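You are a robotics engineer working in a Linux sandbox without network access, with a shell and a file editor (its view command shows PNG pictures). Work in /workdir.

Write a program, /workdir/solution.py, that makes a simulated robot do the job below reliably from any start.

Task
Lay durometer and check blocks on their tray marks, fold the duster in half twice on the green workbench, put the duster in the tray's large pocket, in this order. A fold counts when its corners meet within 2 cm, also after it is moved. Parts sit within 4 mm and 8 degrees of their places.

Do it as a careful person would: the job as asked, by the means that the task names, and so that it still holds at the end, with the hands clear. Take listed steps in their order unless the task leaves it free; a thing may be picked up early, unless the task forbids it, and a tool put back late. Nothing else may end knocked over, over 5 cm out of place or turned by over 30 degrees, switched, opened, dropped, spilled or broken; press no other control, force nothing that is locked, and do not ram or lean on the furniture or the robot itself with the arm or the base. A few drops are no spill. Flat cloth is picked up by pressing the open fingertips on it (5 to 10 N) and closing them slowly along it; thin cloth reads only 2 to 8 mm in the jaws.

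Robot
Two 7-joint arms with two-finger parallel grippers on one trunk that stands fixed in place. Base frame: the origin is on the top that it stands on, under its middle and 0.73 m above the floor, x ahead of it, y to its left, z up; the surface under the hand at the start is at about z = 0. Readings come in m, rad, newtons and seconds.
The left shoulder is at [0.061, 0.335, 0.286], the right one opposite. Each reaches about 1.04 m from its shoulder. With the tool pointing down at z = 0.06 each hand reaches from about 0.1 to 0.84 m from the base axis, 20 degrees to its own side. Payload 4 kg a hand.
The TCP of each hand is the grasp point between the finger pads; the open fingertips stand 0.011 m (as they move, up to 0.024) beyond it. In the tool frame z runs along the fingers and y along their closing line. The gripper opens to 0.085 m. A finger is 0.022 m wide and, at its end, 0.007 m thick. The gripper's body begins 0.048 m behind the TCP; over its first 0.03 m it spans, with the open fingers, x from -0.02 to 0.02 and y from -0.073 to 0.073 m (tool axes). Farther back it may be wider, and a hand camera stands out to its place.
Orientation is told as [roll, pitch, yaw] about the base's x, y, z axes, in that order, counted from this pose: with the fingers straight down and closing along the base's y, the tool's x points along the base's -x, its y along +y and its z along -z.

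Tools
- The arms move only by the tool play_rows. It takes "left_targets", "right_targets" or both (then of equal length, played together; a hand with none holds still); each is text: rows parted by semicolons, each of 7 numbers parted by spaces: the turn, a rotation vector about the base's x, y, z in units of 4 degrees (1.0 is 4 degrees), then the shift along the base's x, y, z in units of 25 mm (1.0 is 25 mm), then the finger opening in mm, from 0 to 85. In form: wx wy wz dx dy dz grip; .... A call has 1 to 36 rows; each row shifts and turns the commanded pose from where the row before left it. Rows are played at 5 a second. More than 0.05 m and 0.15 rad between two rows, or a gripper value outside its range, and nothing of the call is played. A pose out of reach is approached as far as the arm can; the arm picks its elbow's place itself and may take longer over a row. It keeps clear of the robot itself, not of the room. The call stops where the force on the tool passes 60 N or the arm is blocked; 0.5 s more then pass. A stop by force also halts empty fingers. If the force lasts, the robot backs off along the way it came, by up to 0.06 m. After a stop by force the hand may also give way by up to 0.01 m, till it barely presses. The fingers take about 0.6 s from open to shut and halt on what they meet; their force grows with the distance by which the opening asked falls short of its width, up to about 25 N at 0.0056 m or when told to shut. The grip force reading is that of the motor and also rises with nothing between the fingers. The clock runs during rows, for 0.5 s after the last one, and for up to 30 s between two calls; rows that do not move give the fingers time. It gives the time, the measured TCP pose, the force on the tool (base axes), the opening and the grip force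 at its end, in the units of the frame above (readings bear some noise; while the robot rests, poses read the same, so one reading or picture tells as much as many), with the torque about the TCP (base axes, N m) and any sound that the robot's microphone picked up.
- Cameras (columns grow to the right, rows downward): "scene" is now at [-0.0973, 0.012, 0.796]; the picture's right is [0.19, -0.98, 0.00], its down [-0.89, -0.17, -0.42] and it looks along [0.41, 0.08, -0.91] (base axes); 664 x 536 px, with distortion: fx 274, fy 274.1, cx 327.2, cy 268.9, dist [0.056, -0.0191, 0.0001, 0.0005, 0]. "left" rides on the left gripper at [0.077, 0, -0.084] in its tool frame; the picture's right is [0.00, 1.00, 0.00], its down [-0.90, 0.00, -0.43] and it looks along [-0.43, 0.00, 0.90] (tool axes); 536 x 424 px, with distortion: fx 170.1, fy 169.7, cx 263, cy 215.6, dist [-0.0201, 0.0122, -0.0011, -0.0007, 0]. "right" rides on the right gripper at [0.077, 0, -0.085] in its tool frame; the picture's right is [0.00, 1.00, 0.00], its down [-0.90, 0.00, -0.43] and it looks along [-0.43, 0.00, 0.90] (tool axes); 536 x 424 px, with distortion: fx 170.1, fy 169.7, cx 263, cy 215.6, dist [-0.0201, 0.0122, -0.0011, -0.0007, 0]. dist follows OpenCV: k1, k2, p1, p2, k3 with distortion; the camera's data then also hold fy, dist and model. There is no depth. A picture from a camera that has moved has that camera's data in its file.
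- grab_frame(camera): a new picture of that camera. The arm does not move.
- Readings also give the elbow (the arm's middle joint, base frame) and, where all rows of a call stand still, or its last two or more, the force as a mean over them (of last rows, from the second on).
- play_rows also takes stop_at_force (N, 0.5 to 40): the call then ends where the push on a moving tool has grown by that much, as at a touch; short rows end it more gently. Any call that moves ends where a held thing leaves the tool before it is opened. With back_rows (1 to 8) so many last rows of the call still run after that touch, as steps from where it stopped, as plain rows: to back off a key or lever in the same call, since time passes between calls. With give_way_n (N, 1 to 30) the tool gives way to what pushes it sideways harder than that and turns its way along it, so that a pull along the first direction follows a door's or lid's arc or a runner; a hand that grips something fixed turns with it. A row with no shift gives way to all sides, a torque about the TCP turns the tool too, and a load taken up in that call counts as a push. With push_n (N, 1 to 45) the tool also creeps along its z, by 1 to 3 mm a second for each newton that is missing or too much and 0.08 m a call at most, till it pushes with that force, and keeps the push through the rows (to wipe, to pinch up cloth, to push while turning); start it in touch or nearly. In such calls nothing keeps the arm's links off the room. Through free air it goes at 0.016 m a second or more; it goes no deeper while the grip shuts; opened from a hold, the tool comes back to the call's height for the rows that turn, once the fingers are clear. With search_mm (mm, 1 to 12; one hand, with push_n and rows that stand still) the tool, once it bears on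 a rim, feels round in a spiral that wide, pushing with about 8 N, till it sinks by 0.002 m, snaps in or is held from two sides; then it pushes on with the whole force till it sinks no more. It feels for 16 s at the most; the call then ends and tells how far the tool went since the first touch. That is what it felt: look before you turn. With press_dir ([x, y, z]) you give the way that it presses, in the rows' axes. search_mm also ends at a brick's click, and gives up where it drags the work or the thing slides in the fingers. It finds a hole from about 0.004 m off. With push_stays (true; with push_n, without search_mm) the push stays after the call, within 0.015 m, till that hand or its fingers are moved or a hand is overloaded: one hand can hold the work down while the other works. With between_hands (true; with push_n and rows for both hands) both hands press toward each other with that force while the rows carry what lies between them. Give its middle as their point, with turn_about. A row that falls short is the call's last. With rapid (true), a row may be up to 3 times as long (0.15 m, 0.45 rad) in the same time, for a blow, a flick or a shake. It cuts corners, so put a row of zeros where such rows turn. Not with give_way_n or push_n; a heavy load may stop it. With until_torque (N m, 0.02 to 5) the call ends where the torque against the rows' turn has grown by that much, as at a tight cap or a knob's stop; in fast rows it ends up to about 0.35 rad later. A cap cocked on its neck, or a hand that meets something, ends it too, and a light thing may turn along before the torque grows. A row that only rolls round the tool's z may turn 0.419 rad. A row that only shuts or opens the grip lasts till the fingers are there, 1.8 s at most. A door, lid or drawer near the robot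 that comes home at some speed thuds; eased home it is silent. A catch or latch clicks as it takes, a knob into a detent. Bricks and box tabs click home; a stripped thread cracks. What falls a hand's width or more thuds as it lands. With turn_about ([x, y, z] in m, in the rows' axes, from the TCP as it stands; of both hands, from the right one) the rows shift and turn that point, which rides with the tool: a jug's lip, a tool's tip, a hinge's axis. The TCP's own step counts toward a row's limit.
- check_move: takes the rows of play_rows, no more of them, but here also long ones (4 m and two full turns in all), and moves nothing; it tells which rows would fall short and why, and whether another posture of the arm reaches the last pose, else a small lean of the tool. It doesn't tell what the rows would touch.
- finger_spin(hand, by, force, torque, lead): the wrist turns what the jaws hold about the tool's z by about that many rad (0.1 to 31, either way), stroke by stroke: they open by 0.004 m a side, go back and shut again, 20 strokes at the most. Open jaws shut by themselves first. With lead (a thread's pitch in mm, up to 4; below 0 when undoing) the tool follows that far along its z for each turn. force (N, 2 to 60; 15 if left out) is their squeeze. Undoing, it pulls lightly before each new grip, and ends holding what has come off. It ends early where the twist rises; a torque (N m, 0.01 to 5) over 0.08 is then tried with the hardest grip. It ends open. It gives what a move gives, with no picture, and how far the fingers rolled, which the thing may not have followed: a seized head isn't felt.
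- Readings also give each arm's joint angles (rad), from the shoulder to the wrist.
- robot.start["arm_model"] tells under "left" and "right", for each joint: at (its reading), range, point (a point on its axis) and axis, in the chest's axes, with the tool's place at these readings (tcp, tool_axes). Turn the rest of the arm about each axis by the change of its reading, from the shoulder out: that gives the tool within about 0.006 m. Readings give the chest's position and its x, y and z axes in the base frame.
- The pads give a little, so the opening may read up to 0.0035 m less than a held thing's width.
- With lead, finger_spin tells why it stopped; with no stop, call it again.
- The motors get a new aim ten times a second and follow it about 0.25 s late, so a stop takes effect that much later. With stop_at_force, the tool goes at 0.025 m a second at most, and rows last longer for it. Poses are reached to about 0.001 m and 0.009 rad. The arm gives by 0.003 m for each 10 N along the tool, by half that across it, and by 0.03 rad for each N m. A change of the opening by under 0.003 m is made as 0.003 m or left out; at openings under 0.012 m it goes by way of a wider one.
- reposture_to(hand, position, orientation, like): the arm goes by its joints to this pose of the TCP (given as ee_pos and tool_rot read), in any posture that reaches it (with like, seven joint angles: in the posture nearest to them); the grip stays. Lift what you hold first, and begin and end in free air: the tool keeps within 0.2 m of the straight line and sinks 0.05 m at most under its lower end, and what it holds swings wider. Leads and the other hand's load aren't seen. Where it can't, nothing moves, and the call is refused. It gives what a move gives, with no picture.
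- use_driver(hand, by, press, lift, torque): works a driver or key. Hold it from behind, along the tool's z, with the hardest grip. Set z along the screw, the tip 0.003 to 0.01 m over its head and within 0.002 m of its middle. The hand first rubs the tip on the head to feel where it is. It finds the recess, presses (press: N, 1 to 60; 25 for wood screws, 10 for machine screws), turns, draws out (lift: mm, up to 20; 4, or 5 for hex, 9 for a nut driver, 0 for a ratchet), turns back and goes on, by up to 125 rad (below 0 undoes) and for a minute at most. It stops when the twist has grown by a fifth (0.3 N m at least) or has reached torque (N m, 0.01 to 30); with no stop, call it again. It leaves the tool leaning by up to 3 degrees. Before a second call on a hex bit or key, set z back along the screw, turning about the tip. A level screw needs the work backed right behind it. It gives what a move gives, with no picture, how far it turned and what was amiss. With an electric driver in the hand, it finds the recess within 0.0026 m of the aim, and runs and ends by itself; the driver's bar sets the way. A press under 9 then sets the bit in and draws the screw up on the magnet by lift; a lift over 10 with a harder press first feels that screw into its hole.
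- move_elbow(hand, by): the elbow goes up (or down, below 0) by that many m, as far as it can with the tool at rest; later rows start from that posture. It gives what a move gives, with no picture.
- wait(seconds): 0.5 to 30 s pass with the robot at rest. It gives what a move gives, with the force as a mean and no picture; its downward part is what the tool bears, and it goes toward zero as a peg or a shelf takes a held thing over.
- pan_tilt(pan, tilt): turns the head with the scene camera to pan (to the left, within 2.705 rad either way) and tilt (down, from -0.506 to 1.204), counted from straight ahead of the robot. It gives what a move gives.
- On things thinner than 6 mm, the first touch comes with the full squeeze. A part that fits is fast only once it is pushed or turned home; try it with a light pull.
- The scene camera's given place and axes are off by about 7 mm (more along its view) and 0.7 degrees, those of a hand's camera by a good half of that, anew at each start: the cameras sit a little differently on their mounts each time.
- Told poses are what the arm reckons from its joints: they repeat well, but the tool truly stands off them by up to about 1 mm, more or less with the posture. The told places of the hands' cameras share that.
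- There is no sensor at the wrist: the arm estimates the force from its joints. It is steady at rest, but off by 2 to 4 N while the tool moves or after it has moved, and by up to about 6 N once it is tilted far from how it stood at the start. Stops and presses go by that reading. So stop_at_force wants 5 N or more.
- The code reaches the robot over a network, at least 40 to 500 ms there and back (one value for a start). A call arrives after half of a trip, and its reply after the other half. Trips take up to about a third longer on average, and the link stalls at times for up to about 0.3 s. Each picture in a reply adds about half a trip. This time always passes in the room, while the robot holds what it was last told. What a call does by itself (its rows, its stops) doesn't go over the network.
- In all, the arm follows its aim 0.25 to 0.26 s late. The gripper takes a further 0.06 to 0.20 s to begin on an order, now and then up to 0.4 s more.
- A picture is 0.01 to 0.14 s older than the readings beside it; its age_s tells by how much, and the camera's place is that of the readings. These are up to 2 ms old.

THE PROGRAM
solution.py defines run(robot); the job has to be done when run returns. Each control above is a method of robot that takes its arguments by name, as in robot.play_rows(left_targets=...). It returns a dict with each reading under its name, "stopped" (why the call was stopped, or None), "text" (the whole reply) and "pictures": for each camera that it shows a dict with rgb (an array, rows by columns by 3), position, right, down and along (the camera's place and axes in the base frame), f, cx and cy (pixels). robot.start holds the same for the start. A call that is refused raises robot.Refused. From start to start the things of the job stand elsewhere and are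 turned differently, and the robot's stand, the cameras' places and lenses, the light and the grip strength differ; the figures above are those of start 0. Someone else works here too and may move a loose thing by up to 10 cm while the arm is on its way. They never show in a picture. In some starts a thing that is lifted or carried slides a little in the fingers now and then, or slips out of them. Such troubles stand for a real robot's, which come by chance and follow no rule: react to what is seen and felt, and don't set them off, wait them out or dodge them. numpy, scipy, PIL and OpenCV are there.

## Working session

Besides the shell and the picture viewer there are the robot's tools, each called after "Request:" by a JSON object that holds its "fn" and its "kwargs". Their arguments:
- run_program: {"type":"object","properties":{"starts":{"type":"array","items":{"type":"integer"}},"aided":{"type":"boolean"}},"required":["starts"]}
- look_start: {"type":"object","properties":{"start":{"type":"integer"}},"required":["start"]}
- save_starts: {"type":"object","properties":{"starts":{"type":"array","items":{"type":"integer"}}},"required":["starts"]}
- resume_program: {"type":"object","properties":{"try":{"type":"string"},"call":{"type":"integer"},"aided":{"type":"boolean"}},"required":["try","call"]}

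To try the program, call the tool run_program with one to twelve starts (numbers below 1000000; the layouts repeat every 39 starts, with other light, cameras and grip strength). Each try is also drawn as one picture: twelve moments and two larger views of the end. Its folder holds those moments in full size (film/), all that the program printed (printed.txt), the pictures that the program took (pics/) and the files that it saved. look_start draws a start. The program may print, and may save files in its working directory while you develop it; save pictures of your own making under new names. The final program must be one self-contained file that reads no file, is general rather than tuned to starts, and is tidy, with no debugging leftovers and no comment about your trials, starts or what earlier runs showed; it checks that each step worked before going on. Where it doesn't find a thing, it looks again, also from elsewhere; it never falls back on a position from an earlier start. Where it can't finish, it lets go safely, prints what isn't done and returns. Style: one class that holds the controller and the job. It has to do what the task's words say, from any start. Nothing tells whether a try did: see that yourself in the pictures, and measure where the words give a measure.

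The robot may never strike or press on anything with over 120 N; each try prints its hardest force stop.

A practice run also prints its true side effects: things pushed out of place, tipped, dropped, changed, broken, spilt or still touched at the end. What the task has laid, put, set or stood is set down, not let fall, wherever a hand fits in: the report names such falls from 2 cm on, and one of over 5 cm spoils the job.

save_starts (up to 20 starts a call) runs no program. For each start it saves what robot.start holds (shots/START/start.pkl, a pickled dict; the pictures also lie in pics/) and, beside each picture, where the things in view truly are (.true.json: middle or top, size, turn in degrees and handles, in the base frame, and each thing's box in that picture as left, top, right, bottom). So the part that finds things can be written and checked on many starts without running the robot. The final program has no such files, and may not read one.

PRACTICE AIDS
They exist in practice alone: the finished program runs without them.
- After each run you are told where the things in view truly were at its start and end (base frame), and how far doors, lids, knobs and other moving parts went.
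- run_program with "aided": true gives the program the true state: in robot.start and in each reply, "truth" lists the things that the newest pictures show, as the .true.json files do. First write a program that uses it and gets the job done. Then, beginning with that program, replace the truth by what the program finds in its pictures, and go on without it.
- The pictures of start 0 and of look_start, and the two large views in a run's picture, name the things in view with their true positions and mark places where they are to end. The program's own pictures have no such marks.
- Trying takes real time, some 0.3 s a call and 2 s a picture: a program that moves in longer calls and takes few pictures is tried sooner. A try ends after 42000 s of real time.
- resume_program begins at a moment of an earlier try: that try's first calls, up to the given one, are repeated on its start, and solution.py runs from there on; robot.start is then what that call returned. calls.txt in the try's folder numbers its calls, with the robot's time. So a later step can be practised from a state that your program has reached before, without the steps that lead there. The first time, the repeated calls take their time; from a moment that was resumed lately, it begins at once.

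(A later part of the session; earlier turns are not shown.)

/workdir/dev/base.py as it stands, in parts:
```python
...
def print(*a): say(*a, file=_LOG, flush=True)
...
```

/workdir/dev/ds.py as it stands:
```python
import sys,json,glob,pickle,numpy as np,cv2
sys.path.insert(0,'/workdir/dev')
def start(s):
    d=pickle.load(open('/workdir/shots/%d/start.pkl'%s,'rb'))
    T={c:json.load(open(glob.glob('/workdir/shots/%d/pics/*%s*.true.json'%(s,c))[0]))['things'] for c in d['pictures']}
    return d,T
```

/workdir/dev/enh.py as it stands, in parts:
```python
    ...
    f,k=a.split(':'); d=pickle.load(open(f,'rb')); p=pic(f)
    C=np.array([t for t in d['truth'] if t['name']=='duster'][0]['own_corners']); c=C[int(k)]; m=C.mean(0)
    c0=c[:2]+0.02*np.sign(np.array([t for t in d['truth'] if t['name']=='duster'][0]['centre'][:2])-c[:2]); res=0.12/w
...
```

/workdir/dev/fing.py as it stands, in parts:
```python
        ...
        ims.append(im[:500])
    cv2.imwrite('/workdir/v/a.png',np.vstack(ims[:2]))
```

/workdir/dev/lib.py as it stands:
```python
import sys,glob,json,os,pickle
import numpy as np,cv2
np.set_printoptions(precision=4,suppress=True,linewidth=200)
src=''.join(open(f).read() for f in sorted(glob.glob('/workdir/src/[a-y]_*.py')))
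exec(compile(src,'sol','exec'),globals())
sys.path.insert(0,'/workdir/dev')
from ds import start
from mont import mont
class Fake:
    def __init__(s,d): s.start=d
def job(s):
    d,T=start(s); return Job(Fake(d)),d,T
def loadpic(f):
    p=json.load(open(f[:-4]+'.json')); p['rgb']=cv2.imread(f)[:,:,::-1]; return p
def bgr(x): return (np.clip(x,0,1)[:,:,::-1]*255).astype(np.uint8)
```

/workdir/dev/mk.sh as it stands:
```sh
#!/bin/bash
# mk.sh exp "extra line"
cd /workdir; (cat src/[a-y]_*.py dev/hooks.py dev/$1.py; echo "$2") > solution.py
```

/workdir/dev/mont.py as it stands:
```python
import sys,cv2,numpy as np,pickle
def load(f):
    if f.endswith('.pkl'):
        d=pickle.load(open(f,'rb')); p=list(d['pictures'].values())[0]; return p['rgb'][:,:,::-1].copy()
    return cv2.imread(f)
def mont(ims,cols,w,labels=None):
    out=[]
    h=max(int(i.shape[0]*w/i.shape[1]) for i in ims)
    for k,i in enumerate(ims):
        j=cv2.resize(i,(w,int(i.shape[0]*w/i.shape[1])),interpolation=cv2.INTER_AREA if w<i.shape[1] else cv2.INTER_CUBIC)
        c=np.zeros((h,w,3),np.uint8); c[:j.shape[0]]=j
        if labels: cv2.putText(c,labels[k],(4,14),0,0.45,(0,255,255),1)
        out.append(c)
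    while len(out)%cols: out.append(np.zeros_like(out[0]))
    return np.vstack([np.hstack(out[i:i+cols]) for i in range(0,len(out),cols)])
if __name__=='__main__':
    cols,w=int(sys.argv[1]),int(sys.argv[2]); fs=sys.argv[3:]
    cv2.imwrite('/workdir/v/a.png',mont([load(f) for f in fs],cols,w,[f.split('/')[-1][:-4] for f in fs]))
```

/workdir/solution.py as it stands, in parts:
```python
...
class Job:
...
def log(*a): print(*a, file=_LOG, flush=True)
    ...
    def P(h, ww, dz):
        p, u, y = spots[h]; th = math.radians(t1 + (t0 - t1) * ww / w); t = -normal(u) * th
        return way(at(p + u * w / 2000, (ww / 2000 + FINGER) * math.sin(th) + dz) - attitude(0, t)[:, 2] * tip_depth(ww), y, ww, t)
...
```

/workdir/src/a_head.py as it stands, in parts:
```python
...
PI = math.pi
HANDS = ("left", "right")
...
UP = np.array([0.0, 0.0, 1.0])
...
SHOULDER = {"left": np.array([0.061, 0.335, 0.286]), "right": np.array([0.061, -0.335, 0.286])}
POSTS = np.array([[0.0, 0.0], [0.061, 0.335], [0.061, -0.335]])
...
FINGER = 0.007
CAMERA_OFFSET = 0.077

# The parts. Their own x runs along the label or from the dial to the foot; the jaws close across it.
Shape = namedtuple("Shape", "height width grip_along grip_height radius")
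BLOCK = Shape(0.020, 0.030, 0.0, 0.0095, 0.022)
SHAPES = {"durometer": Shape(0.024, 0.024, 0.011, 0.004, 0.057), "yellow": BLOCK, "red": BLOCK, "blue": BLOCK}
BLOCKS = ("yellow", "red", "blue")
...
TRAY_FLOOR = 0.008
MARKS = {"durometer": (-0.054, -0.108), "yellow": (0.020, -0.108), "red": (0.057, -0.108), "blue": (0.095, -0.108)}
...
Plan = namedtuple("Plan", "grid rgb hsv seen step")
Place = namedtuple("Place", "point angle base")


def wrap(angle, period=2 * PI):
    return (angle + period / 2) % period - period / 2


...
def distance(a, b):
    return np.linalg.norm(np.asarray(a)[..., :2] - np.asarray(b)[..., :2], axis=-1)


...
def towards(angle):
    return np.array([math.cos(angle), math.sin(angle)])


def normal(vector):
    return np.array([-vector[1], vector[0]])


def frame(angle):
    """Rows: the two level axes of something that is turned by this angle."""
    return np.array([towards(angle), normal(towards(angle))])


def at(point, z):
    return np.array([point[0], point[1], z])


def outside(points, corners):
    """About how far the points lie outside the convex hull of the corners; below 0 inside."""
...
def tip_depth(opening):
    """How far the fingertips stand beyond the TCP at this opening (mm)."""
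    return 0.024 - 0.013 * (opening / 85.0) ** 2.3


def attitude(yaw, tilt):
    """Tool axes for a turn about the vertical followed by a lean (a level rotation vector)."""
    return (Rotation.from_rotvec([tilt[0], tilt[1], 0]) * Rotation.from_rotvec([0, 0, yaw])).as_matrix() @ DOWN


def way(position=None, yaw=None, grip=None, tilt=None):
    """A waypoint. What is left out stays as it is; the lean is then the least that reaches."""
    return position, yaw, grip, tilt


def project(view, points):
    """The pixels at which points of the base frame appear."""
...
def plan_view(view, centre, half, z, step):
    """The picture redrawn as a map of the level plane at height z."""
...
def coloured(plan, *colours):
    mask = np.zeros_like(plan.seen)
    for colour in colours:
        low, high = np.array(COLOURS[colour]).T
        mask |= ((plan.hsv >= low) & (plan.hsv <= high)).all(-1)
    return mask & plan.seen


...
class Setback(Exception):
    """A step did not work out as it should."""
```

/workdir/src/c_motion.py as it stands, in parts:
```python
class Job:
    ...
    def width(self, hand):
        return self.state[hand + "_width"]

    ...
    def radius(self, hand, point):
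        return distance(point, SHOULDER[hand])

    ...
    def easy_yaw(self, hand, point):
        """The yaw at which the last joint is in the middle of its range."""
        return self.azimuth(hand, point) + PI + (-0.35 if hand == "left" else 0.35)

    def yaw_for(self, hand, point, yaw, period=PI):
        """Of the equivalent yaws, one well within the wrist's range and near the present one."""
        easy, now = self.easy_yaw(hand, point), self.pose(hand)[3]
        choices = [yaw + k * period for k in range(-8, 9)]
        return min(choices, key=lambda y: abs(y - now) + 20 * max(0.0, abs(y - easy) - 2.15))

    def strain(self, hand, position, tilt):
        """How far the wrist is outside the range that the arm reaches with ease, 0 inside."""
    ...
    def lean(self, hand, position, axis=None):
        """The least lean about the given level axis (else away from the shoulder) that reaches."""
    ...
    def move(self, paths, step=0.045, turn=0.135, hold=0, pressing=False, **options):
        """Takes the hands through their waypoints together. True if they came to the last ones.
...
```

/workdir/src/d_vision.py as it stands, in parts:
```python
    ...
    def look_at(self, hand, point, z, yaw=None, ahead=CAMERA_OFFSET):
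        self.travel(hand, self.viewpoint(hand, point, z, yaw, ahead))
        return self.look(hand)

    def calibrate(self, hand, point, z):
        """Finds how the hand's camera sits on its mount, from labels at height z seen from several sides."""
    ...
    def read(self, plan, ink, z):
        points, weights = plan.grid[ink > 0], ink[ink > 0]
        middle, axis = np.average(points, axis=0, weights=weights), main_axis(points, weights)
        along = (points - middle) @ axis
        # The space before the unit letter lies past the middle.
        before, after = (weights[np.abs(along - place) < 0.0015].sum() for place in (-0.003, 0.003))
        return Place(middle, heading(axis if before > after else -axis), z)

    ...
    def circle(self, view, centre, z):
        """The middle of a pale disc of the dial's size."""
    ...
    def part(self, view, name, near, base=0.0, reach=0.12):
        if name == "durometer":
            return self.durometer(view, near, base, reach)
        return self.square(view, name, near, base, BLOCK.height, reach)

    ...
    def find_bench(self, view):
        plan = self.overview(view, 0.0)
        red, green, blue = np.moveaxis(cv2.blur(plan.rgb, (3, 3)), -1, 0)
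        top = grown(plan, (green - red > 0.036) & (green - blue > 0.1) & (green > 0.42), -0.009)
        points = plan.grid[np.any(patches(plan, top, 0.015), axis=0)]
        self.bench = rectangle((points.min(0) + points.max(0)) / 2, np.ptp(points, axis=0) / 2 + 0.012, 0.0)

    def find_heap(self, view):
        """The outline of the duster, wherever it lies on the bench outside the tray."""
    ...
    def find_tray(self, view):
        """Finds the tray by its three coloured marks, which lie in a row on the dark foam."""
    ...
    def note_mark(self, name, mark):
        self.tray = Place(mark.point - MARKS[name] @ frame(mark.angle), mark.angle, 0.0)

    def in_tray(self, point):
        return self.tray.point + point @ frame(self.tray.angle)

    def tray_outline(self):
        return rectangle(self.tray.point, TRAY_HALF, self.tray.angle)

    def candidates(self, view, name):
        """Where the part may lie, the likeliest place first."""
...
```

```bash
cd /workdir; python3 - <<'E'
s=open('/workdir/src/c_motion.py').read()
s+='''
    def line(self, hand, start, goal, yaw_from, yaw_to):
        """Positions and yaws along a straight line, on which the last joint turns evenly."""
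        points = np.linspace(start, goal, math.ceil(distance(start, goal) / 0.09) + 2)[:, :3]
        twists = np.linspace(yaw_from - self.easy_yaw(hand, start), yaw_to - self.easy_yaw(hand, goal), len(points))
        return [(point, self.easy_yaw(hand, point) + twist) for point, twist in zip(points, twists)][1:]

    def travel(self, hand, goal):
        """Takes an empty hand to a waypoint, above everything that lies on the bench."""
        position, yaw, grip, tilt = goal
        now = self.pose(hand)
        floor = CRUISE if distance(now, position) > 0.1 else min(CRUISE, position[2])
        start, end = at(now, max(now[2], floor)), at(position, max(position[2], floor))
        path = [way(start, tilt=now[4:])] if start[2] > now[2] + 0.01 else []
        path += [way(point, turn, grip) for point, turn in self.line(hand, start, end, now[3], now[3] if yaw is None else yaw)]
        return self.move({hand: path[:-1] + [way(end, yaw, grip, tilt)] + [goal] * int(end[2] > position[2])}, hold=1)

    def park(self, hand):
        spot = PARKING[hand]
        if np.linalg.norm(self.position(hand) - spot) > 0.02:
            self.travel(hand, way(spot, self.easy_yaw(hand, spot) + np.clip(self.twist(hand), -1.5, 1.5)))

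    def twist(self, hand):
        return self.pose(hand)[3] - self.easy_yaw(hand, self.position(hand))

    def use(self, hand):
        """Gets the other hand out of the way."""
        self.park(HANDS[hand == "left"])
'''
open('/workdir/src/c_motion.py','w').write(s)
s=open('/workdir/src/a_head.py').read()
s=s.replace('''CAMERA_OFFSET = 0.077
''','''CAMERA_OFFSET = 0.077
CRUISE = 0.11
PARKING = {"left": np.array([0.42, 0.44, 0.22]), "right": np.array([0.33, -0.60, 0.22])}
''').replace('''Place = namedtuple("Place", "point angle base")
''','''Place = namedtuple("Place", "point angle base")
Grasp = namedtuple("Grasp", "hand yaw pitch final")
Hold = namedtuple("Hold", "hand name pitch offset turn")
''')
open('/workdir/src/a_head.py','w').write(s)
E
cat > src/e_parts.py <<'E'

    def survey(self):
        """Finds the bench, the tray, the duster and, roughly, the parts."""
        view = self.view("scene", self.robot.start["pictures"]["scene"], self.gains["scene"])
        self.find_bench(view)
        self.find_marks(view)
        self.find_heap(view)
        for name in SHAPES:
            for point in self.candidates(view, name)[:1]:
                self.places[name] = Place(point, 0.0, 0.0)

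    def views(self, hand, points):
        """Pictures of the bench, from the head and then from the hand above each of the points."""
        yield self.look("scene")
        for point in points:
            self.use(hand)
            yield self.look_at(hand, point, 0.24, ahead=0.03)
            yield self.look("scene")

    def find_marks(self, view):
        if not self.find_tray(view):
            points = [SHOULDER["left"][:2] + 0.4 * towards(angle) for angle in (-0.2, -0.8, 0.3)]
            if not any(self.find_tray(view) for view in self.views("left", points)):
                raise Setback("the tray was not found")

    # ----------------------------------------------------------------- parts

    def search(self, name):
        """Finds a part and measures it from close by."""
        points = [SHOULDER["right"][:2] + r * towards(angle) for r, angle in
                  ((0.25, -0.6), (0.4, 0.0), (0.3, 0.9), (0.58, 0.8), (0.42, -0.5))]
        tried = []
        for view in self.views("right", points):
            self.find_heap(view)
            for point in self.candidates(view, name)[:2]:
                if all(distance(point, other) > 0.03 for other in tried):
                    tried.append(point)
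                    place = self.measure(self.nearest_hand(point), name, Place(point, 0.0, self.support(point)))
                    if place:
                        return place
        raise Setback("it was not found")

    def nearest_hand(self, point):
        return "left" if self.radius("left", point) < 0.6 else "right"

    def support(self, point):
        return TRAY_FLOOR if outside(point, self.tray_outline()) < 0 else 0.0

    def measure(self, hand, name, place, yaw=None):
        """The part's place as seen from right above it, followed if it has moved."""
        self.use(hand)
        for _ in range(3):
            self.sight = self.look_at(hand, place.point, place.base + 0.085, yaw)
            seen = self.part(self.sight, name, place.point, place.base)
            if seen is None:
                return None
            settled, place = distance(seen.point, place.point) < 0.025, seen
            self.places[name] = place
            if settled:
                return place
        return None

    def grasp_pose(self, name, place, grasp):
        """Where the TCP is when the fingers hold the part."""
        shape = SHAPES[name]
        tilt = grasp.pitch * normal(towards(grasp.yaw))
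        height = (shape.grip_height if grasp.final else 0.004) + 0.011 * abs(math.sin(grasp.pitch))
        middle = at(place.point + shape.grip_along * towards(place.angle), place.base + height + 0.005)
        return middle - attitude(grasp.yaw, tilt)[:, 2] * (tip_depth(1000 * shape.width) - 0.005), tilt

    def grasps(self, name, place):
        """The ways to take the part, best first. A final one lets the left hand lay it on its mark."""
        shape = SHAPES[name]
        plan = plan_view(self.sight, place.point, 0.06, place.base + 0.015, 0.001)
        things = coloured(plan, "orange", *(BLOCKS if name == "durometer" else ("teal", *set(BLOCKS) - {name})))
        middle, options = place.point + shape.grip_along * towards(place.angle), []
        for hand in HANDS:
            for quarter in range(0, 4, 2 if name == "durometer" else 1):
                yaw = self.yaw_for(hand, middle, place.angle + quarter * PI / 2, 2 * PI)
                local = np.abs((plan.grid - middle) @ frame(yaw).T)
                crowded = things[(local[..., 0] < 0.014) & (np.abs(local[..., 1] - shape.width / 2 - 0.011) < 0.008)].mean()
                axis = normal(towards(yaw))
                tilt = max((self.lean(hand, at(middle, z), axis) for z in (0.03, 0.09)), key=np.linalg.norm)
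                pitch = tilt @ axis
                final = hand == "left" and pitch == 0 and quarter % 2 == 0
                cost = 2 * abs(pitch) + (0.4 * quarter if final else 1.0) + 6 * crowded
                cost += 100 * self.strain(hand, at(middle, 0.03), tilt) + 0.05 * abs(yaw - self.pose(hand)[3])
                cost += 3 * max(0.0, abs(yaw - self.easy_yaw(hand, middle)) - 2.2)
                cost += 3 * (distance(middle, SHOULDER[HANDS[hand == "left"]]) < 0.22)
                options.append((cost, Grasp(hand, yaw, pitch, final)))
        return [grasp for _, grasp in sorted(options)]

    def pick(self, name, place, choice):
        """Takes the part and lifts it a little."""
        for _ in range(3):
            grasp = self.grasps(name, place)[choice]
            hand, before = grasp.hand, place
            if hand not in self.calibrated and name in BLOCKS and place.base == 0:
                self.use(hand)
                self.calibrate(hand, place.point, BLOCK.height)
            place = self.measure(hand, name, place, grasp.yaw)
            if place is None:
                raise Setback("it was lost from sight")
            change = wrap(place.angle - before.angle)
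            if distance(place.point, before.point) < 0.012 and abs(change) < 0.2:
                break
        else:
            raise Setback("it does not lie still")
        grasp = grasp._replace(yaw=grasp.yaw + change)
        shape = SHAPES[name]
        goal, tilt = self.grasp_pose(name, place, grasp)
        if not self.move({hand: [way(goal + 0.05 * UP, grasp.yaw, 1000 * shape.width + 16, tilt), way(goal + 0.024 * UP, tilt=tilt)]}):
            raise Setback("the hand does not get to it")
        if not self.move({hand: way(goal, tilt=tilt)}, stop_at_force=12):
            raise Setback("the fingers met something")
        self.move({hand: way(grip=0)})
        pose = self.pose(hand)
        offset = np.array([(place.point - pose[:2]) @ towards(pose[3]), place.base - pose[2]])
        hold = Hold(hand, name, grasp.pitch, offset, wrap(round((place.angle - grasp.yaw) / (PI / 2)) * PI / 2))
        self.check_hold(hold)
        self.move({hand: way(pose[:3] + 0.03 * UP, tilt=tilt)}, step=0.02)
        self.check_hold(hold)
        return hold, grasp.final

    def check_hold(self, hold):
        if abs(self.width(hold.hand) - SHAPES[hold.name].width + 0.001) > 0.004:
            raise Setback("it is not in the fingers")

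    def held_at(self, hold, point, base, yaw):
        """The waypoint that brings the held part's underside to this point and height."""
        return way(at(point - hold.offset[0] * towards(yaw), base - hold.offset[1]), yaw, None, hold.pitch * normal(towards(yaw)))

    def route(self, hand, start, goal, margin):
        """The corners of a short way that does not lead over the duster, and the way's cost."""
        vias = np.stack(np.meshgrid(np.arange(0.14, 0.6, 0.03), np.arange(-0.5, 0.5, 0.03)), -1).reshape(-1, 2)
        vias = np.vstack([(start + goal) / 2, vias[outside(vias, self.bench) < -0.04]])
        parts = np.linspace(0, 1, 12)[:, None, None]
        points = np.concatenate([start + parts * (vias - start), vias + parts * (goal - vias)])
        radii = self.radius(hand, points)
        inner, outer = min(0.28, *self.radius(hand, [start, goal])), max(0.66, *self.radius(hand, [start, goal]))
        barred = (radii < inner - 0.005) | (radii > outer + 0.005) | (distance(points, POSTS[0]) < 0.16)
        over = np.clip(margin - outside(points, self.heap), 0, None).max(0) if self.heap is not None else 0 * vias[:, 0]
        costs = distance(start, vias) + distance(vias, goal) + 10 * barred.any(0) + 10 * np.minimum(over, 0.06)
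        best = np.argmin(costs)
        return vias[best], over[best] > 0.01, costs[best]

    def carry(self, hold, goal, yaw):
        """Carries the held part low over the bench."""
        hand, now = hold.hand, self.pose(hold.hand)
        start = now[:2] + hold.offset[0] * towards(now[3])
        via, over_heap, _ = self.route(hand, start, goal, SHAPES[hold.name].radius + 0.015)
        share = distance(start, via) / max(distance(start, via) + distance(via, goal), 1e-6)
        middle = self.easy_yaw(hand, via) + (1 - share) * self.twist(hand) + share * (yaw - self.easy_yaw(hand, goal))
        stations = [(start, now[3])] + self.line(hand, start, via, now[3], middle) + self.line(hand, via, goal, middle, yaw)
        path = []
        for point, turn in stations[:-1]:
            position, _, _, tilt = self.held_at(hold, point, 0.085 if over_heap else CARRY, turn)
            path.append(way(position, turn, None, tilt if self.strain(hand, position, tilt) == 0 else None))
        arrived = self.move({hand: path + [self.held_at(hold, goal, CARRY, yaw)]}, step=0.04, hold=1)
        self.check_hold(hold)
        if not arrived:
            raise Setback("the hand did not get there")

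    def free_spot(self, hold, for_hand):
        """A clear spot on the bench that both hands reach, and the yaw to set the part down with."""
        size, start = SHAPES[hold.name].radius, self.position(hold.hand)[:2]
        spots = np.stack(np.meshgrid(np.arange(0.16, 0.56, 0.03), np.arange(-0.33, 0.4, 0.03)), -1).reshape(-1, 2)
        room = [outside(spots, self.tray_outline()) - 0.03, -outside(spots, self.bench) - 0.025]
        room += [distance(spots, post) - 0.15 for post in POSTS]
        room += [distance(spots, place.point) - SHAPES[name].radius - 0.025 for name, place in self.places.items() if name != hold.name]
        room += [outside(spots, self.heap) - 0.025] if self.heap is not None else []
        costs = 30 * np.clip(size - np.min(room, axis=0), 0, None) + distance(spots, start)
        for hand, reach in ((hold.hand, 0.63), (for_hand, 0.58)):
            costs += 20 * np.clip(np.abs(self.radius(hand, spots) - (reach + 0.3) / 2) - (reach - 0.3) / 2, 0, None)
        spot = min(spots[np.argsort(costs)[:25]], key=lambda spot: costs[distance(spots, spot).argmin()]
                   + self.route(hold.hand, start, spot, size + 0.015)[2] - distance(spot, start)
                   + self.route(for_hand, spot, self.in_tray(MARKS[hold.name]), size + 0.015)[2])

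        def bother(yaw):
            position, _, _, tilt = self.held_at(hold, spot, 0.02, yaw)
            awkward = abs(wrap(yaw + hold.turn - self.easy_yaw(for_hand, spot)))
            return abs(yaw - self.pose(hold.hand)[3]) + 5 * max(0.0, awkward - 1.6) + 200 * self.strain(hold.hand, position, tilt)

        return spot, min(self.easy_yaw(hold.hand, spot) + np.linspace(-2.2, 2.2, 45), key=bother)

    def lower(self, hold, point, base, yaw):
        """Lowers the held part until it bears on something, and tells at what height that was."""
        self.move({hold.hand: self.held_at(hold, point, base + 0.014, yaw)}, hold=1)
        self.check_hold(hold)
        self.move({hold.hand: self.held_at(hold, point, base - 0.002, yaw)}, stop_at_force=8, step=0.003)
        return self.position(hold.hand)[2] + hold.offset[1]

    def let_go(self, hand):
        pose = self.pose(hand)
        self.move({hand: [way(grip=min(85.0, 1000 * self.width(hand) + 11)), way(pose[:3] + 0.05 * UP, tilt=pose[4:])]}, step=0.03)

    def hand_over(self, hold):
        """Sets the part down where the left hand can take it."""
        spot, yaw = self.free_spot(hold, "left")
        self.carry(hold, spot, yaw)
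        self.lower(hold, spot, 0.0, yaw)
        self.let_go(hold.hand)
        self.places[hold.name] = Place(spot, yaw + hold.turn, 0.0)

    def insert(self, hold):
        """Lays the held part into the recess of its mark."""
        hand, name = hold.hand, hold.name
        for _ in range(3):
            point = self.in_tray(MARKS[name])
            yaw = self.yaw_for(hand, point, self.tray.angle - hold.turn, 2 * PI)
            self.carry(hold, point + (CAMERA_OFFSET + hold.offset[0]) * towards(yaw), yaw)
            view = self.look(hand)
            mark = self.mark(view, name, point)
            if mark is None:
                self.find_marks(self.look("scene"))
                continue
            self.note_mark(name, mark)
            if distance(mark.point, point) < 0.02:
                break
        else:
            raise Setback("its mark was not found")
        yaw += wrap(mark.angle - hold.turn - yaw)
        self.move({hand: self.held_at(hold, mark.point, CARRY, yaw)})
        if self.lower(hold, mark.point, TRAY_FLOOR, yaw) > TRAY_FLOOR + 0.0035:
            self.move({hand: way()}, push_n=10, search_mm=5)
        self.let_go(hand)
        self.places[name] = mark

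    def seated(self, name):
        """Whether the part lies on the floor of its recess."""
        mark = self.places[name]
        yaw = self.yaw_for("left", mark.point, mark.angle)
        place = self.measure("left", name, mark, yaw)
        return place is not None and distance(place.point, mark.point) < 0.003 and abs(wrap(place.angle - mark.angle)) < 0.1

    def lay(self, name):
        """Takes one part to its mark."""
        place, failures = None, 0
        while failures < 8:
            try:
                place = place or self.search(name)
                hold, final = self.pick(name, place, 0)
                if final:
                    self.insert(hold)
                    if self.seated(name):
                        return
                    raise Setback("it does not sit in its recess")
                self.hand_over(hold)
                place, failures = self.places[name], failures + 0.5
            except Setback as setback:
                print("%s: %s" % (name, setback))
                place, failures = None, failures + 1
                self.recover()
        raise Setback("the %s is not on its mark" % name)

    def recover(self):
        for hand in HANDS:
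            if self.position(hand)[2] < 0.1:
                self.let_go(hand)

    def lay_parts(self):
        self.use("left")
        self.calibrate("left", self.in_tray(MARKS["red"]), TRAY_FLOOR)
        for name in SHAPES:
            self.lay(name)
E
sed -i 's/^CRUISE = 0.11/CRUISE, CARRY = 0.11, 0.042/' src/a_head.py
cat > dev/p1.py <<'E'
import traceback, functools
def near_truth(j, name, point):
    T = [t for t in j.state.get('truth', []) if t['name'] == ('dial durometer' if name == 'durometer' else 'check block')]
    return min(T, key=lambda t: distance(t['centre'], point)) if T else None
_look = Job.look
def look(j, camera):
    r = j.robot.grab_frame(camera=camera); j.state['truth'] = r.get('truth', []); _N[0] += 1
    v = j.view(camera, r['pictures'][camera], j.gains[camera])
    pickle.dump(dict(picture=r['pictures'][camera], camera=camera, gain=j.gains[camera], mount=j.mounts[camera].copy(), truth=r.get('truth', []), state={k: v for k, v in j.state.items() if k not in ('pictures', 'arm_model')}), open('look_%03d.pkl' % _N[0], 'wb'))
    return v
Job.look = look
def fmt(x):
    if isinstance(x, Place): return 'P(%.1f %.1f a%.1f z%.0f)' % (1000 * x.point[0], 1000 * x.point[1], math.degrees(x.angle), 1000 * x.base)
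    if isinstance(x, View): return 'view%d' % _N[0]
    if isinstance(x, np.ndarray): return str(x.round(4).tolist())
    if isinstance(x, (float, np.floating)): return '%.4f' % x
    if isinstance(x, (tuple, list)): return '[' + ' '.join(fmt(y) for y in x) + ']'
    return str(x)
def trace(name, after=None):
    f = getattr(Job, name)
    @functools.wraps(f)
    def g(j, *a, **k):
        try: r = f(j, *a, **k)
        except Setback as e: log('%.0f' % j.state['t'], name, fmt(a), 'SETBACK', e); raise
        log('%.0f' % j.state['t'], name, fmt(a), '->', fmt(r), after(j, a, r) if after else '')
        return r
    setattr(Job, name, g)
def cmp_truth(j, a, r):
    t = r and near_truth(j, a[1], r.point)
    return 'err %s yaw %.1f z %s tilt %s' % ((1000 * (r.point - t['centre'][:2])).round(1), math.degrees(wrap(r.angle - math.radians(t['yaw']))), t['centre'][2], t['tilt']) if t else ''
def held(j, a, r):
    t = near_truth(j, a[1], j.position('left')); p = j.pose('left')
    return 'held rel %s z %.4f yaw %.1f tilt %s' % ((1000 * frame(p[3]) @ (t['centre'][:2] - p[:2])).round(1), t['centre'][2] - p[2], t['yaw'] - math.degrees(wrap(p[3])), t['tilt']) if t else ''
trace('part', cmp_truth); trace('mark', held); trace('calibrate', lambda j, a, r: str(j.mounts[a[0]].round(4)))
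trace('pick', lambda j, a, r: 'w %s' % j.width(r[0].hand)); trace('lower', lambda j, a, r: str(j.state['stopped'])); trace('free_spot'); trace('seated'); trace('lay'); trace('carry')
def run(robot):
    j = Job(robot)
    try:
        j.survey(); j.lay_parts()
        for h in HANDS: j.park(h)
    except Exception: log(traceback.format_exc()); print(traceback.format_exc()[-300:])
    log('done', j.state['t'], time.time() - _T0)
E
dev/mk.sh p1 ""; python3 -c "import ast;ast.parse(open('solution.py').read())"
```

```text
(no output)
```

Request:
{"fn": "run_program", "kwargs": {"starts": [0,1,9,28], "aided": true}}

```text
start 0: the program ran to its end; ended at 209 s after 156 calls; force stops 0; side effects: none; picture: runs/023_start0/film.png
truly, at the start (base frame, m): dial durometer middle [0.496, -0.39, 0.012], turned -127.0 degrees; check block middle [0.186, -0.348, 0.01], turned -147.0 degrees; check block middle [0.278, -0.361, 0.01], turned -57.0 degrees; check block middle [0.503, -0.263, 0.01], turned 106.0 degrees; duster middle [0.424, -0.053, 0.02], its own corners [[0.507, -0.083, 0.021], [0.476, 0.027, 0.001], [0.422, -0.005, 0.033], [0.398, -0.152, 0.001]], 25% lying open; green workbench top [0.27, 0.083, 0.0], turned 90.0 degrees; tray's large pocket top [0.367, 0.345, 0.008], turned 90.0 degrees; wooden kit tray middle [0.41, 0.345, 0.015], turned 90.0 degrees
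truly, at the end (base frame, m): dial durometer middle [0.496, -0.39, 0.012], turned -127.0 degrees; check block middle [0.186, -0.348, 0.01], turned -147.0 degrees; check block middle [0.278, -0.361, 0.01], turned -57.0 degrees; check block middle [0.503, -0.263, 0.01], turned 106.0 degrees; duster middle [0.424, -0.053, 0.02], its own corners [[0.507, -0.083, 0.021], [0.476, 0.027, 0.001], [0.422, -0.005, 0.033], [0.398, -0.152, 0.001]], 25% lying open; green workbench top [0.27, 0.083, 0.0], turned 90.0 degrees; tray's large pocket top [0.367, 0.345, 0.008], turned 90.0 degrees; wooden kit tray middle [0.41, 0.345, 0.015], turned 90.0 degrees
durometer: it was not found
durometer: it was not found
durometer: it was not found
durometer: it was not found
durometer: it was not found
durometer: it was not found
durometer: it was not found
durometer: it was not found
, line 820, in lay_parts
    self.lay(name)
    ~~~~~~~~^^^^^^
  File "solution.py", line 867, in g
    try: r = f(j, *a, **k)
             ~^^^^^^^^^^^^
  File "solution.py", line 809, in lay
    raise Setback("the %s is not on its mark" % name)
<run_path>.Setback: the durometer is not on its mark

start 1: the program ran to its end; ended at 225 s after 184 calls; force stops 0; side effects: none; picture: runs/023_start1/film.png
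truly, at the start (base frame, m): dial durometer middle [0.224, -0.268, 0.012], turned -125.0 degrees; check block middle [0.483, -0.281, 0.01], turned 13.0 degrees; check block middle [0.556, -0.268, 0.01], turned -35.0 degrees; check block middle [0.372, -0.202, 0.01], turned 148.0 degrees; duster middle [0.405, -0.043, 0.018], its own corners [[0.502, -0.046, 0.021], [0.406, 0.041, 0.001], [0.3, 0.073, 0.001], [0.411, -0.181, 0.001]], 36% lying open; green workbench top [0.27, 0.083, 0.0], turned 90.0 degrees; tray's large pocket top [0.367, 0.345, 0.008], turned 90.0 degrees; wooden kit tray middle [0.41, 0.345, 0.015], turned 90.0 degrees
truly, at the end (base frame, m): dial durometer middle [0.476, 0.889, 0.012], turned 175.0 degrees; check block middle [0.483, -0.281, 0.01], turned 13.0 degrees; check block middle [0.556, -0.268, 0.01], turned -35.0 degrees; check block middle [0.372, -0.202, 0.01], turned 148.0 degrees; duster middle [0.405, -0.043, 0.018], its own corners [[0.502, -0.046, 0.021], [0.406, 0.041, 0.001], [0.3, 0.073, 0.001], [0.411, -0.181, 0.001]], 36% lying open; green workbench top [0.27, 0.083, 0.0], turned 90.0 degrees; tray's large pocket top [0.367, 0.345, 0.008], turned 90.0 degrees; scrap tray middle [0.225, 1.07, 0.014], turned -180.0 degrees; hose chart middle [0.895, 0.902, 0.133], turned -180.0 degrees; leaflet middle [0.03, 0.841, 0.133], turned -180.0 degrees
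truly, parts that move: stapler arm turns from 0 (shut) to 9 (open) degrees: -0 at the start, -0 to -0 on the way, -0 at the end
durometer: its mark was not found
durometer: it was not found
durometer: it was not found
durometer: it was not found
durometer: it was not found
durometer: it was not found
durometer: it was not found
durometer: it was not found
, line 820, in lay_parts
    self.lay(name)
    ~~~~~~~~^^^^^^
  File "solution.py", line 867, in g
    try: r = f(j, *a, **k)
             ~^^^^^^^^^^^^
  File "solution.py", line 809, in lay
    raise Setback("the %s is not on its mark" % name)
<run_path>.Setback: the durometer is not on its mark

start 9: the program ran to its end; ended at 179 s after 164 calls; force stops 0; side effects: none; picture: runs/023_start9/film.png
truly, at the start (base frame, m): dial durometer middle [0.375, -0.397, 0.012], turned 25.0 degrees; check block middle [0.139, -0.3, 0.01], turned -72.0 degrees; check block middle [0.428, -0.229, 0.01], turned 89.0 degrees; check block middle [0.355, -0.21, 0.01], turned -7.0 degrees; duster middle [0.274, 0.012, 0.019], its own corners [[0.351, -0.032, 0.028], [0.296, 0.082, 0.001], [0.253, 0.142, 0.006], [0.263, -0.067, 0.001]], 30% lying open; green workbench top [0.17, 0.083, 0.0], turned 90.0 degrees; tray's large pocket top [0.267, 0.345, 0.008], turned 90.0 degrees; wooden kit tray middle [0.31, 0.345, 0.015], turned 90.0 degrees
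truly, at the end (base frame, m): dial durometer middle [0.375, -0.397, 0.012], turned 25.0 degrees; check block middle [0.139, -0.3, 0.01], turned -72.0 degrees; check block middle [0.428, -0.229, 0.01], turned 89.0 degrees; check block middle [0.355, -0.21, 0.01], turned -7.0 degrees; duster middle [0.274, 0.012, 0.019], its own corners [[0.351, -0.032, 0.028], [0.296, 0.082, 0.001], [0.253, 0.142, 0.006], [0.263, -0.067, 0.001]], 30% lying open; green workbench top [0.17, 0.083, 0.0], turned 90.0 degrees; tray's large pocket top [0.267, 0.345, 0.008], turned 90.0 degrees; wooden kit tray middle [0.31, 0.345, 0.015], turned 90.0 degrees
durometer: it was not found
durometer: it was not found
durometer: it was not found
durometer: it was not found
durometer: it was not found
durometer: it was not found
durometer: it was not found
durometer: it was not found
, line 820, in lay_parts
    self.lay(name)
    ~~~~~~~~^^^^^^
  File "solution.py", line 867, in g
    try: r = f(j, *a, **k)
             ~^^^^^^^^^^^^
  File "solution.py", line 809, in lay
    raise Setback("the %s is not on its mark" % name)
<run_path>.Setback: the durometer is not on its mark

start 28: the program ran to its end; ended at 214 s after 169 calls; force stops 0; side effects: none; picture: runs/023_start28/film.png
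truly, at the start (base frame, m): dial durometer middle [0.379, -0.421, 0.012], turned 175.0 degrees; check block middle [0.201, -0.264, 0.01], turned 73.0 degrees; check block middle [0.437, -0.166, 0.01], turned -42.0 degrees; check block middle [0.477, -0.237, 0.01], turned -41.0 degrees; duster middle [0.415, -0.084, 0.022], its own corners [[0.496, -0.102, 0.02], [0.462, 0.004, 0.022], [0.422, 0.008, 0.005], [0.393, -0.199, 0.001]], 26% lying open; green workbench top [0.27, 0.083, 0.0], turned 90.0 degrees; tray's large pocket top [0.367, 0.345, 0.008], turned 90.0 degrees; wooden kit tray middle [0.41, 0.345, 0.015], turned 90.0 degrees
truly, at the end (base frame, m): dial durometer middle [0.418, 0.834, 0.012], turned 129.0 degrees; check block middle [0.201, -0.264, 0.01], turned 73.0 degrees; check block middle [0.437, -0.166, 0.01], turned -42.0 degrees; check block middle [0.477, -0.237, 0.01], turned -41.0 degrees; duster middle [0.415, -0.084, 0.022], its own corners [[0.496, -0.102, 0.02], [0.462, 0.004, 0.022], [0.422, 0.008, 0.005], [0.393, -0.199, 0.001]], 26% lying open; green workbench top [0.27, 0.083, 0.0], turned 90.0 degrees; tray's large pocket top [0.367, 0.345, 0.008], turned 90.0 degrees; wooden kit tray middle [0.41, 0.345, 0.015], turned 90.0 degrees
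durometer: its mark was not found
durometer: it was not found
durometer: it was not found
durometer: it was not found
durometer: it was not found
durometer: it was not found
durometer: it was not found
durometer: it was not found
, line 820, in lay_parts
    self.lay(name)
    ~~~~~~~~^^^^^^
  File "solution.py", line 867, in g
    try: r = f(j, *a, **k)
             ~^^^^^^^^^^^^
  File "solution.py", line 809, in lay
    raise Setback("the %s is not on its mark" % name)
<run_path>.Setback: the durometer is not on its mark
```

```bash
cd /workdir/runs; head -20 023_start1/log.txt | cut -c1-260; echo; head -5 023_start0/log.txt| cut -c1-260; echo; head -5 023_start9/log.txt| cut -c1-260;  echo; head -14 023_start28/log.txt| cut -c1-260
```

```text
19 calibrate [left [0.5144, 0.3988] 0.0080] -> None [-0.0013 -0.0031  0.0034  0.0006 -0.001   0.0002]
26 part [view7 durometer [0.2064, -0.2873] 0.0000] -> P(220.3 -266.0 a-126.2 z0) err [-3.7  2. ] yaw -1.2 z 0.012 tilt 0
27 part [view8 durometer [0.2203, -0.266] 0.0000] -> P(220.1 -267.4 a-126.0 z0) err [-3.9  0.6] yaw -1.0 z 0.012 tilt 0
31 part [view9 durometer [0.2201, -0.2674] 0.0000] -> P(222.6 -267.5 a-126.2 z0) err [-1.4  0.5] yaw -1.2 z 0.012 tilt 0
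36 pick [durometer P(220.1 -267.4 a-126.0 z0) 0] -> [[right durometer -0.3600 [-0.0049, -0.0305] 0.0000] False] w 0.026
36 free_spot [[right durometer -0.3600 [-0.0049, -0.0305] 0.0000] left] -> [[0.43, 0.12] 3.8810] 
42 carry [[right durometer -0.3600 [-0.0049, -0.0305] 0.0000] [0.43, 0.12] 3.8810] -> None 
45 lower [[right durometer -0.3600 [-0.0049, -0.0305] 0.0000] [0.43, 0.12] 0.0000 3.8810] -> -0.0001 None
55 part [view10 durometer [0.43, 0.12] 0.0000] -> P(428.9 119.8 a-139.9 z0) err [-1.1  0.8] yaw -1.9 z 0.012 tilt 0
60 pick [durometer P(430.0 120.0 a222.4 z0) 0] -> [[left durometer 0.0000 [-0.0118, -0.0275] 0.0000] True] w 0.026
65 carry [[left durometer 0.0000 [-0.0118, -0.0275] 0.0000] [0.5165, 0.353] 1.6163] -> None 
65 mark [view11 durometer [0.5195, 0.2879]] -> None held rel [-11.6  -0.2] z -0.0158 yaw 0.3 tilt 0
71 carry [[left durometer 0.0000 [-0.0118, -0.0275] 0.0000] [0.517, 0.3537] 1.6233] -> None 
71 mark [view16 durometer [0.5204, 0.2887]] -> None held rel [-12.   -0.6] z -0.0158 yaw 0.1 tilt 1
76 carry [[left durometer 0.0000 [-0.0118, -0.0275] 0.0000] [0.5159, 0.3542] 1.6054] -> None 
76 mark [view21 durometer [0.5181, 0.289]] -> None held rel [-12.2  -0.1] z -0.0147 yaw 0.1 tilt 0
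201 part [view101 durometer [0.5513, 0.5883] 0.0000] -> P(471.3 726.9 a-44.0 z0) err [-49.7  80.9] yaw -163.0 z 0.069 tilt 0
204 part [view102 durometer [0.4713, 0.7269] 0.0000] -> P(380.4 858.9 a-38.9 z0) err [-54.6  76.9] yaw -161.9 z 0.069 tilt 0
206 part [view103 durometer [0.3804, 0.8589] 0.0000] -> P(292.3 971.9 a-51.8 z0) err [-49.7  60.9] yaw -178.8 z 0.07 tilt 0
217 part [view106 durometer [0.5911, 0.5694] 0.0000] -> P(582.1 733.7 a-116.5 z0) err [-7.9 98.7] yaw 151.5 z 0.07 tilt 0

21 calibrate [left [0.5319, 0.4083] 0.0080] -> None [-0.     -0.0013 -0.0036  0.0015 -0.0033  0.0048]
27 part [view7 durometer [0.4868, -0.4172] 0.0000] -> None 
50 part [view19 durometer [0.4861, -0.4173] 0.0000] -> None 
73 part [view31 durometer [0.4864, -0.417] 0.0000] -> None 
96 part [view43 durometer [0.4865, -0.4168] 0.0000] -> None 

20 calibrate [left [0.4388, 0.4093] 0.0080] -> None [ 0.     -0.0045  0.0069  0.     -0.0039 -0.0002]
24 part [view7 durometer [0.3996, -0.3826] 0.0000] -> P(374.9 -398.4 a25.4 z0) err [-0.1 -1.4] yaw 0.4 z 0.012 tilt 0
25 part [view8 durometer [0.3749, -0.3984] 0.0000] -> None 
44 part [view20 durometer [0.3997, -0.3827] 0.0000] -> P(374.5 -397.9 a26.4 z0) err [-0.5 -0.9] yaw 1.4 z 0.012 tilt 0
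45 part [view21 durometer [0.3745, -0.3979] 0.0000] -> None 

20 calibrate [left [0.5283, 0.3924] 0.0080] -> None [-0.003  -0.0015  0.0014  0.0032 -0.0073  0.0029]
24 part [view7 durometer [0.3572, -0.4241] 0.0000] -> P(380.1 -422.6 a174.5 z0) err [ 1.1 -1.6] yaw -0.5 z 0.012 tilt 0
28 part [view8 durometer [0.3801, -0.4226] 0.0000] -> P(379.4 -422.2 a174.7 z0) err [ 0.4 -1.2] yaw -0.3 z 0.012 tilt 0
33 pick [durometer P(380.1 -422.6 a174.5 z0) 0] -> [[right durometer 0.0000 [-0.012, -0.028] 0.0000] False] w 0.0259
33 free_spot [[right durometer 0.0000 [-0.012, -0.028] 0.0000] left] -> [[0.52, 0.09] 3.0385] 
39 carry [[right durometer 0.0000 [-0.012, -0.028] 0.0000] [0.52, 0.09] 3.0385] -> None 
42 lower [[right durometer 0.0000 [-0.012, -0.028] 0.0000] [0.52, 0.09] 0.0000 3.0385] -> 0.0002 None
53 part [view9 durometer [0.52, 0.09] 0.0000] -> P(519.8 90.4 a173.1 z0) err [-0.2  0.4] yaw -0.9 z 0.012 tilt 0
58 pick [durometer P(520.0 90.0 a174.1 z0) 0] -> [[left durometer 0.0000 [-0.0114, -0.0276] 0.0000] True] w 0.0259
61 carry [[left durometer 0.0000 [-0.0114, -0.0276] 0.0000] [0.5358, 0.3476] 1.7346] -> None 
61 mark [view10 durometer [0.5464, 0.2829]] -> None held rel [-11.6  -0. ] z -0.0157 yaw 0.2 tilt 0
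67 carry [[left durometer 0.0000 [-0.0114, -0.0276] 0.0000] [0.5249, 0.3631] 1.6787] -> None 
67 mark [view14 durometer [0.532, 0.2979]] -> None held rel [-11.4   0.4] z -0.0158 yaw -0.0 tilt 0
70 carry [[left durometer 0.0000 [-0.0114, -0.0276] 0.0000] [0.5239, 0.3483] 1.6442] -> None 
```

```bash
cd /workdir/dev; cat >> lib.py <<'E'
def lookv(f):
    d=pickle.load(open('/workdir/runs/'+f,'rb')); j=Job.__new__(Job); j.mounts={d['camera']:d['mount']}; j.state=d['state']
    return j,j.view(d['camera'],d['picture'],d['gain']),d
E
cat > lv.py <<'E'
from lib import *
cols,w=int(sys.argv[1]),int(sys.argv[2]); ims=[];lab=[]
for f in sys.argv[3:]:
    j,v,d=lookv(f); im=d['picture']['rgb'][:,:,::-1].copy()
    for du in [t for t in d.get('truth',[]) if t['name']=='duster']:
        for k,q in enumerate(project(v,np.array(du['own_corners']))): cv2.circle(im,tuple(np.round(q).astype(int)),3,(255,0,0),1)
    ims.append(im[:380,90:610] if im.shape[1]>600 else im[:350]); lab.append(f.replace('start','').replace('look_','')[:-4])
cv2.imwrite('/workdir/v/a.png',mont(ims,cols,w,lab))
E
python3 lv.py 3 536 023_start1/look_011.pkl 023_start28/look_010.pkl 023_start0/look_007.pkl 023_start9/look_008.pkl 023_start9/look_007.pkl 023_start1/look_004.pkl
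```

```text
(no output)
```

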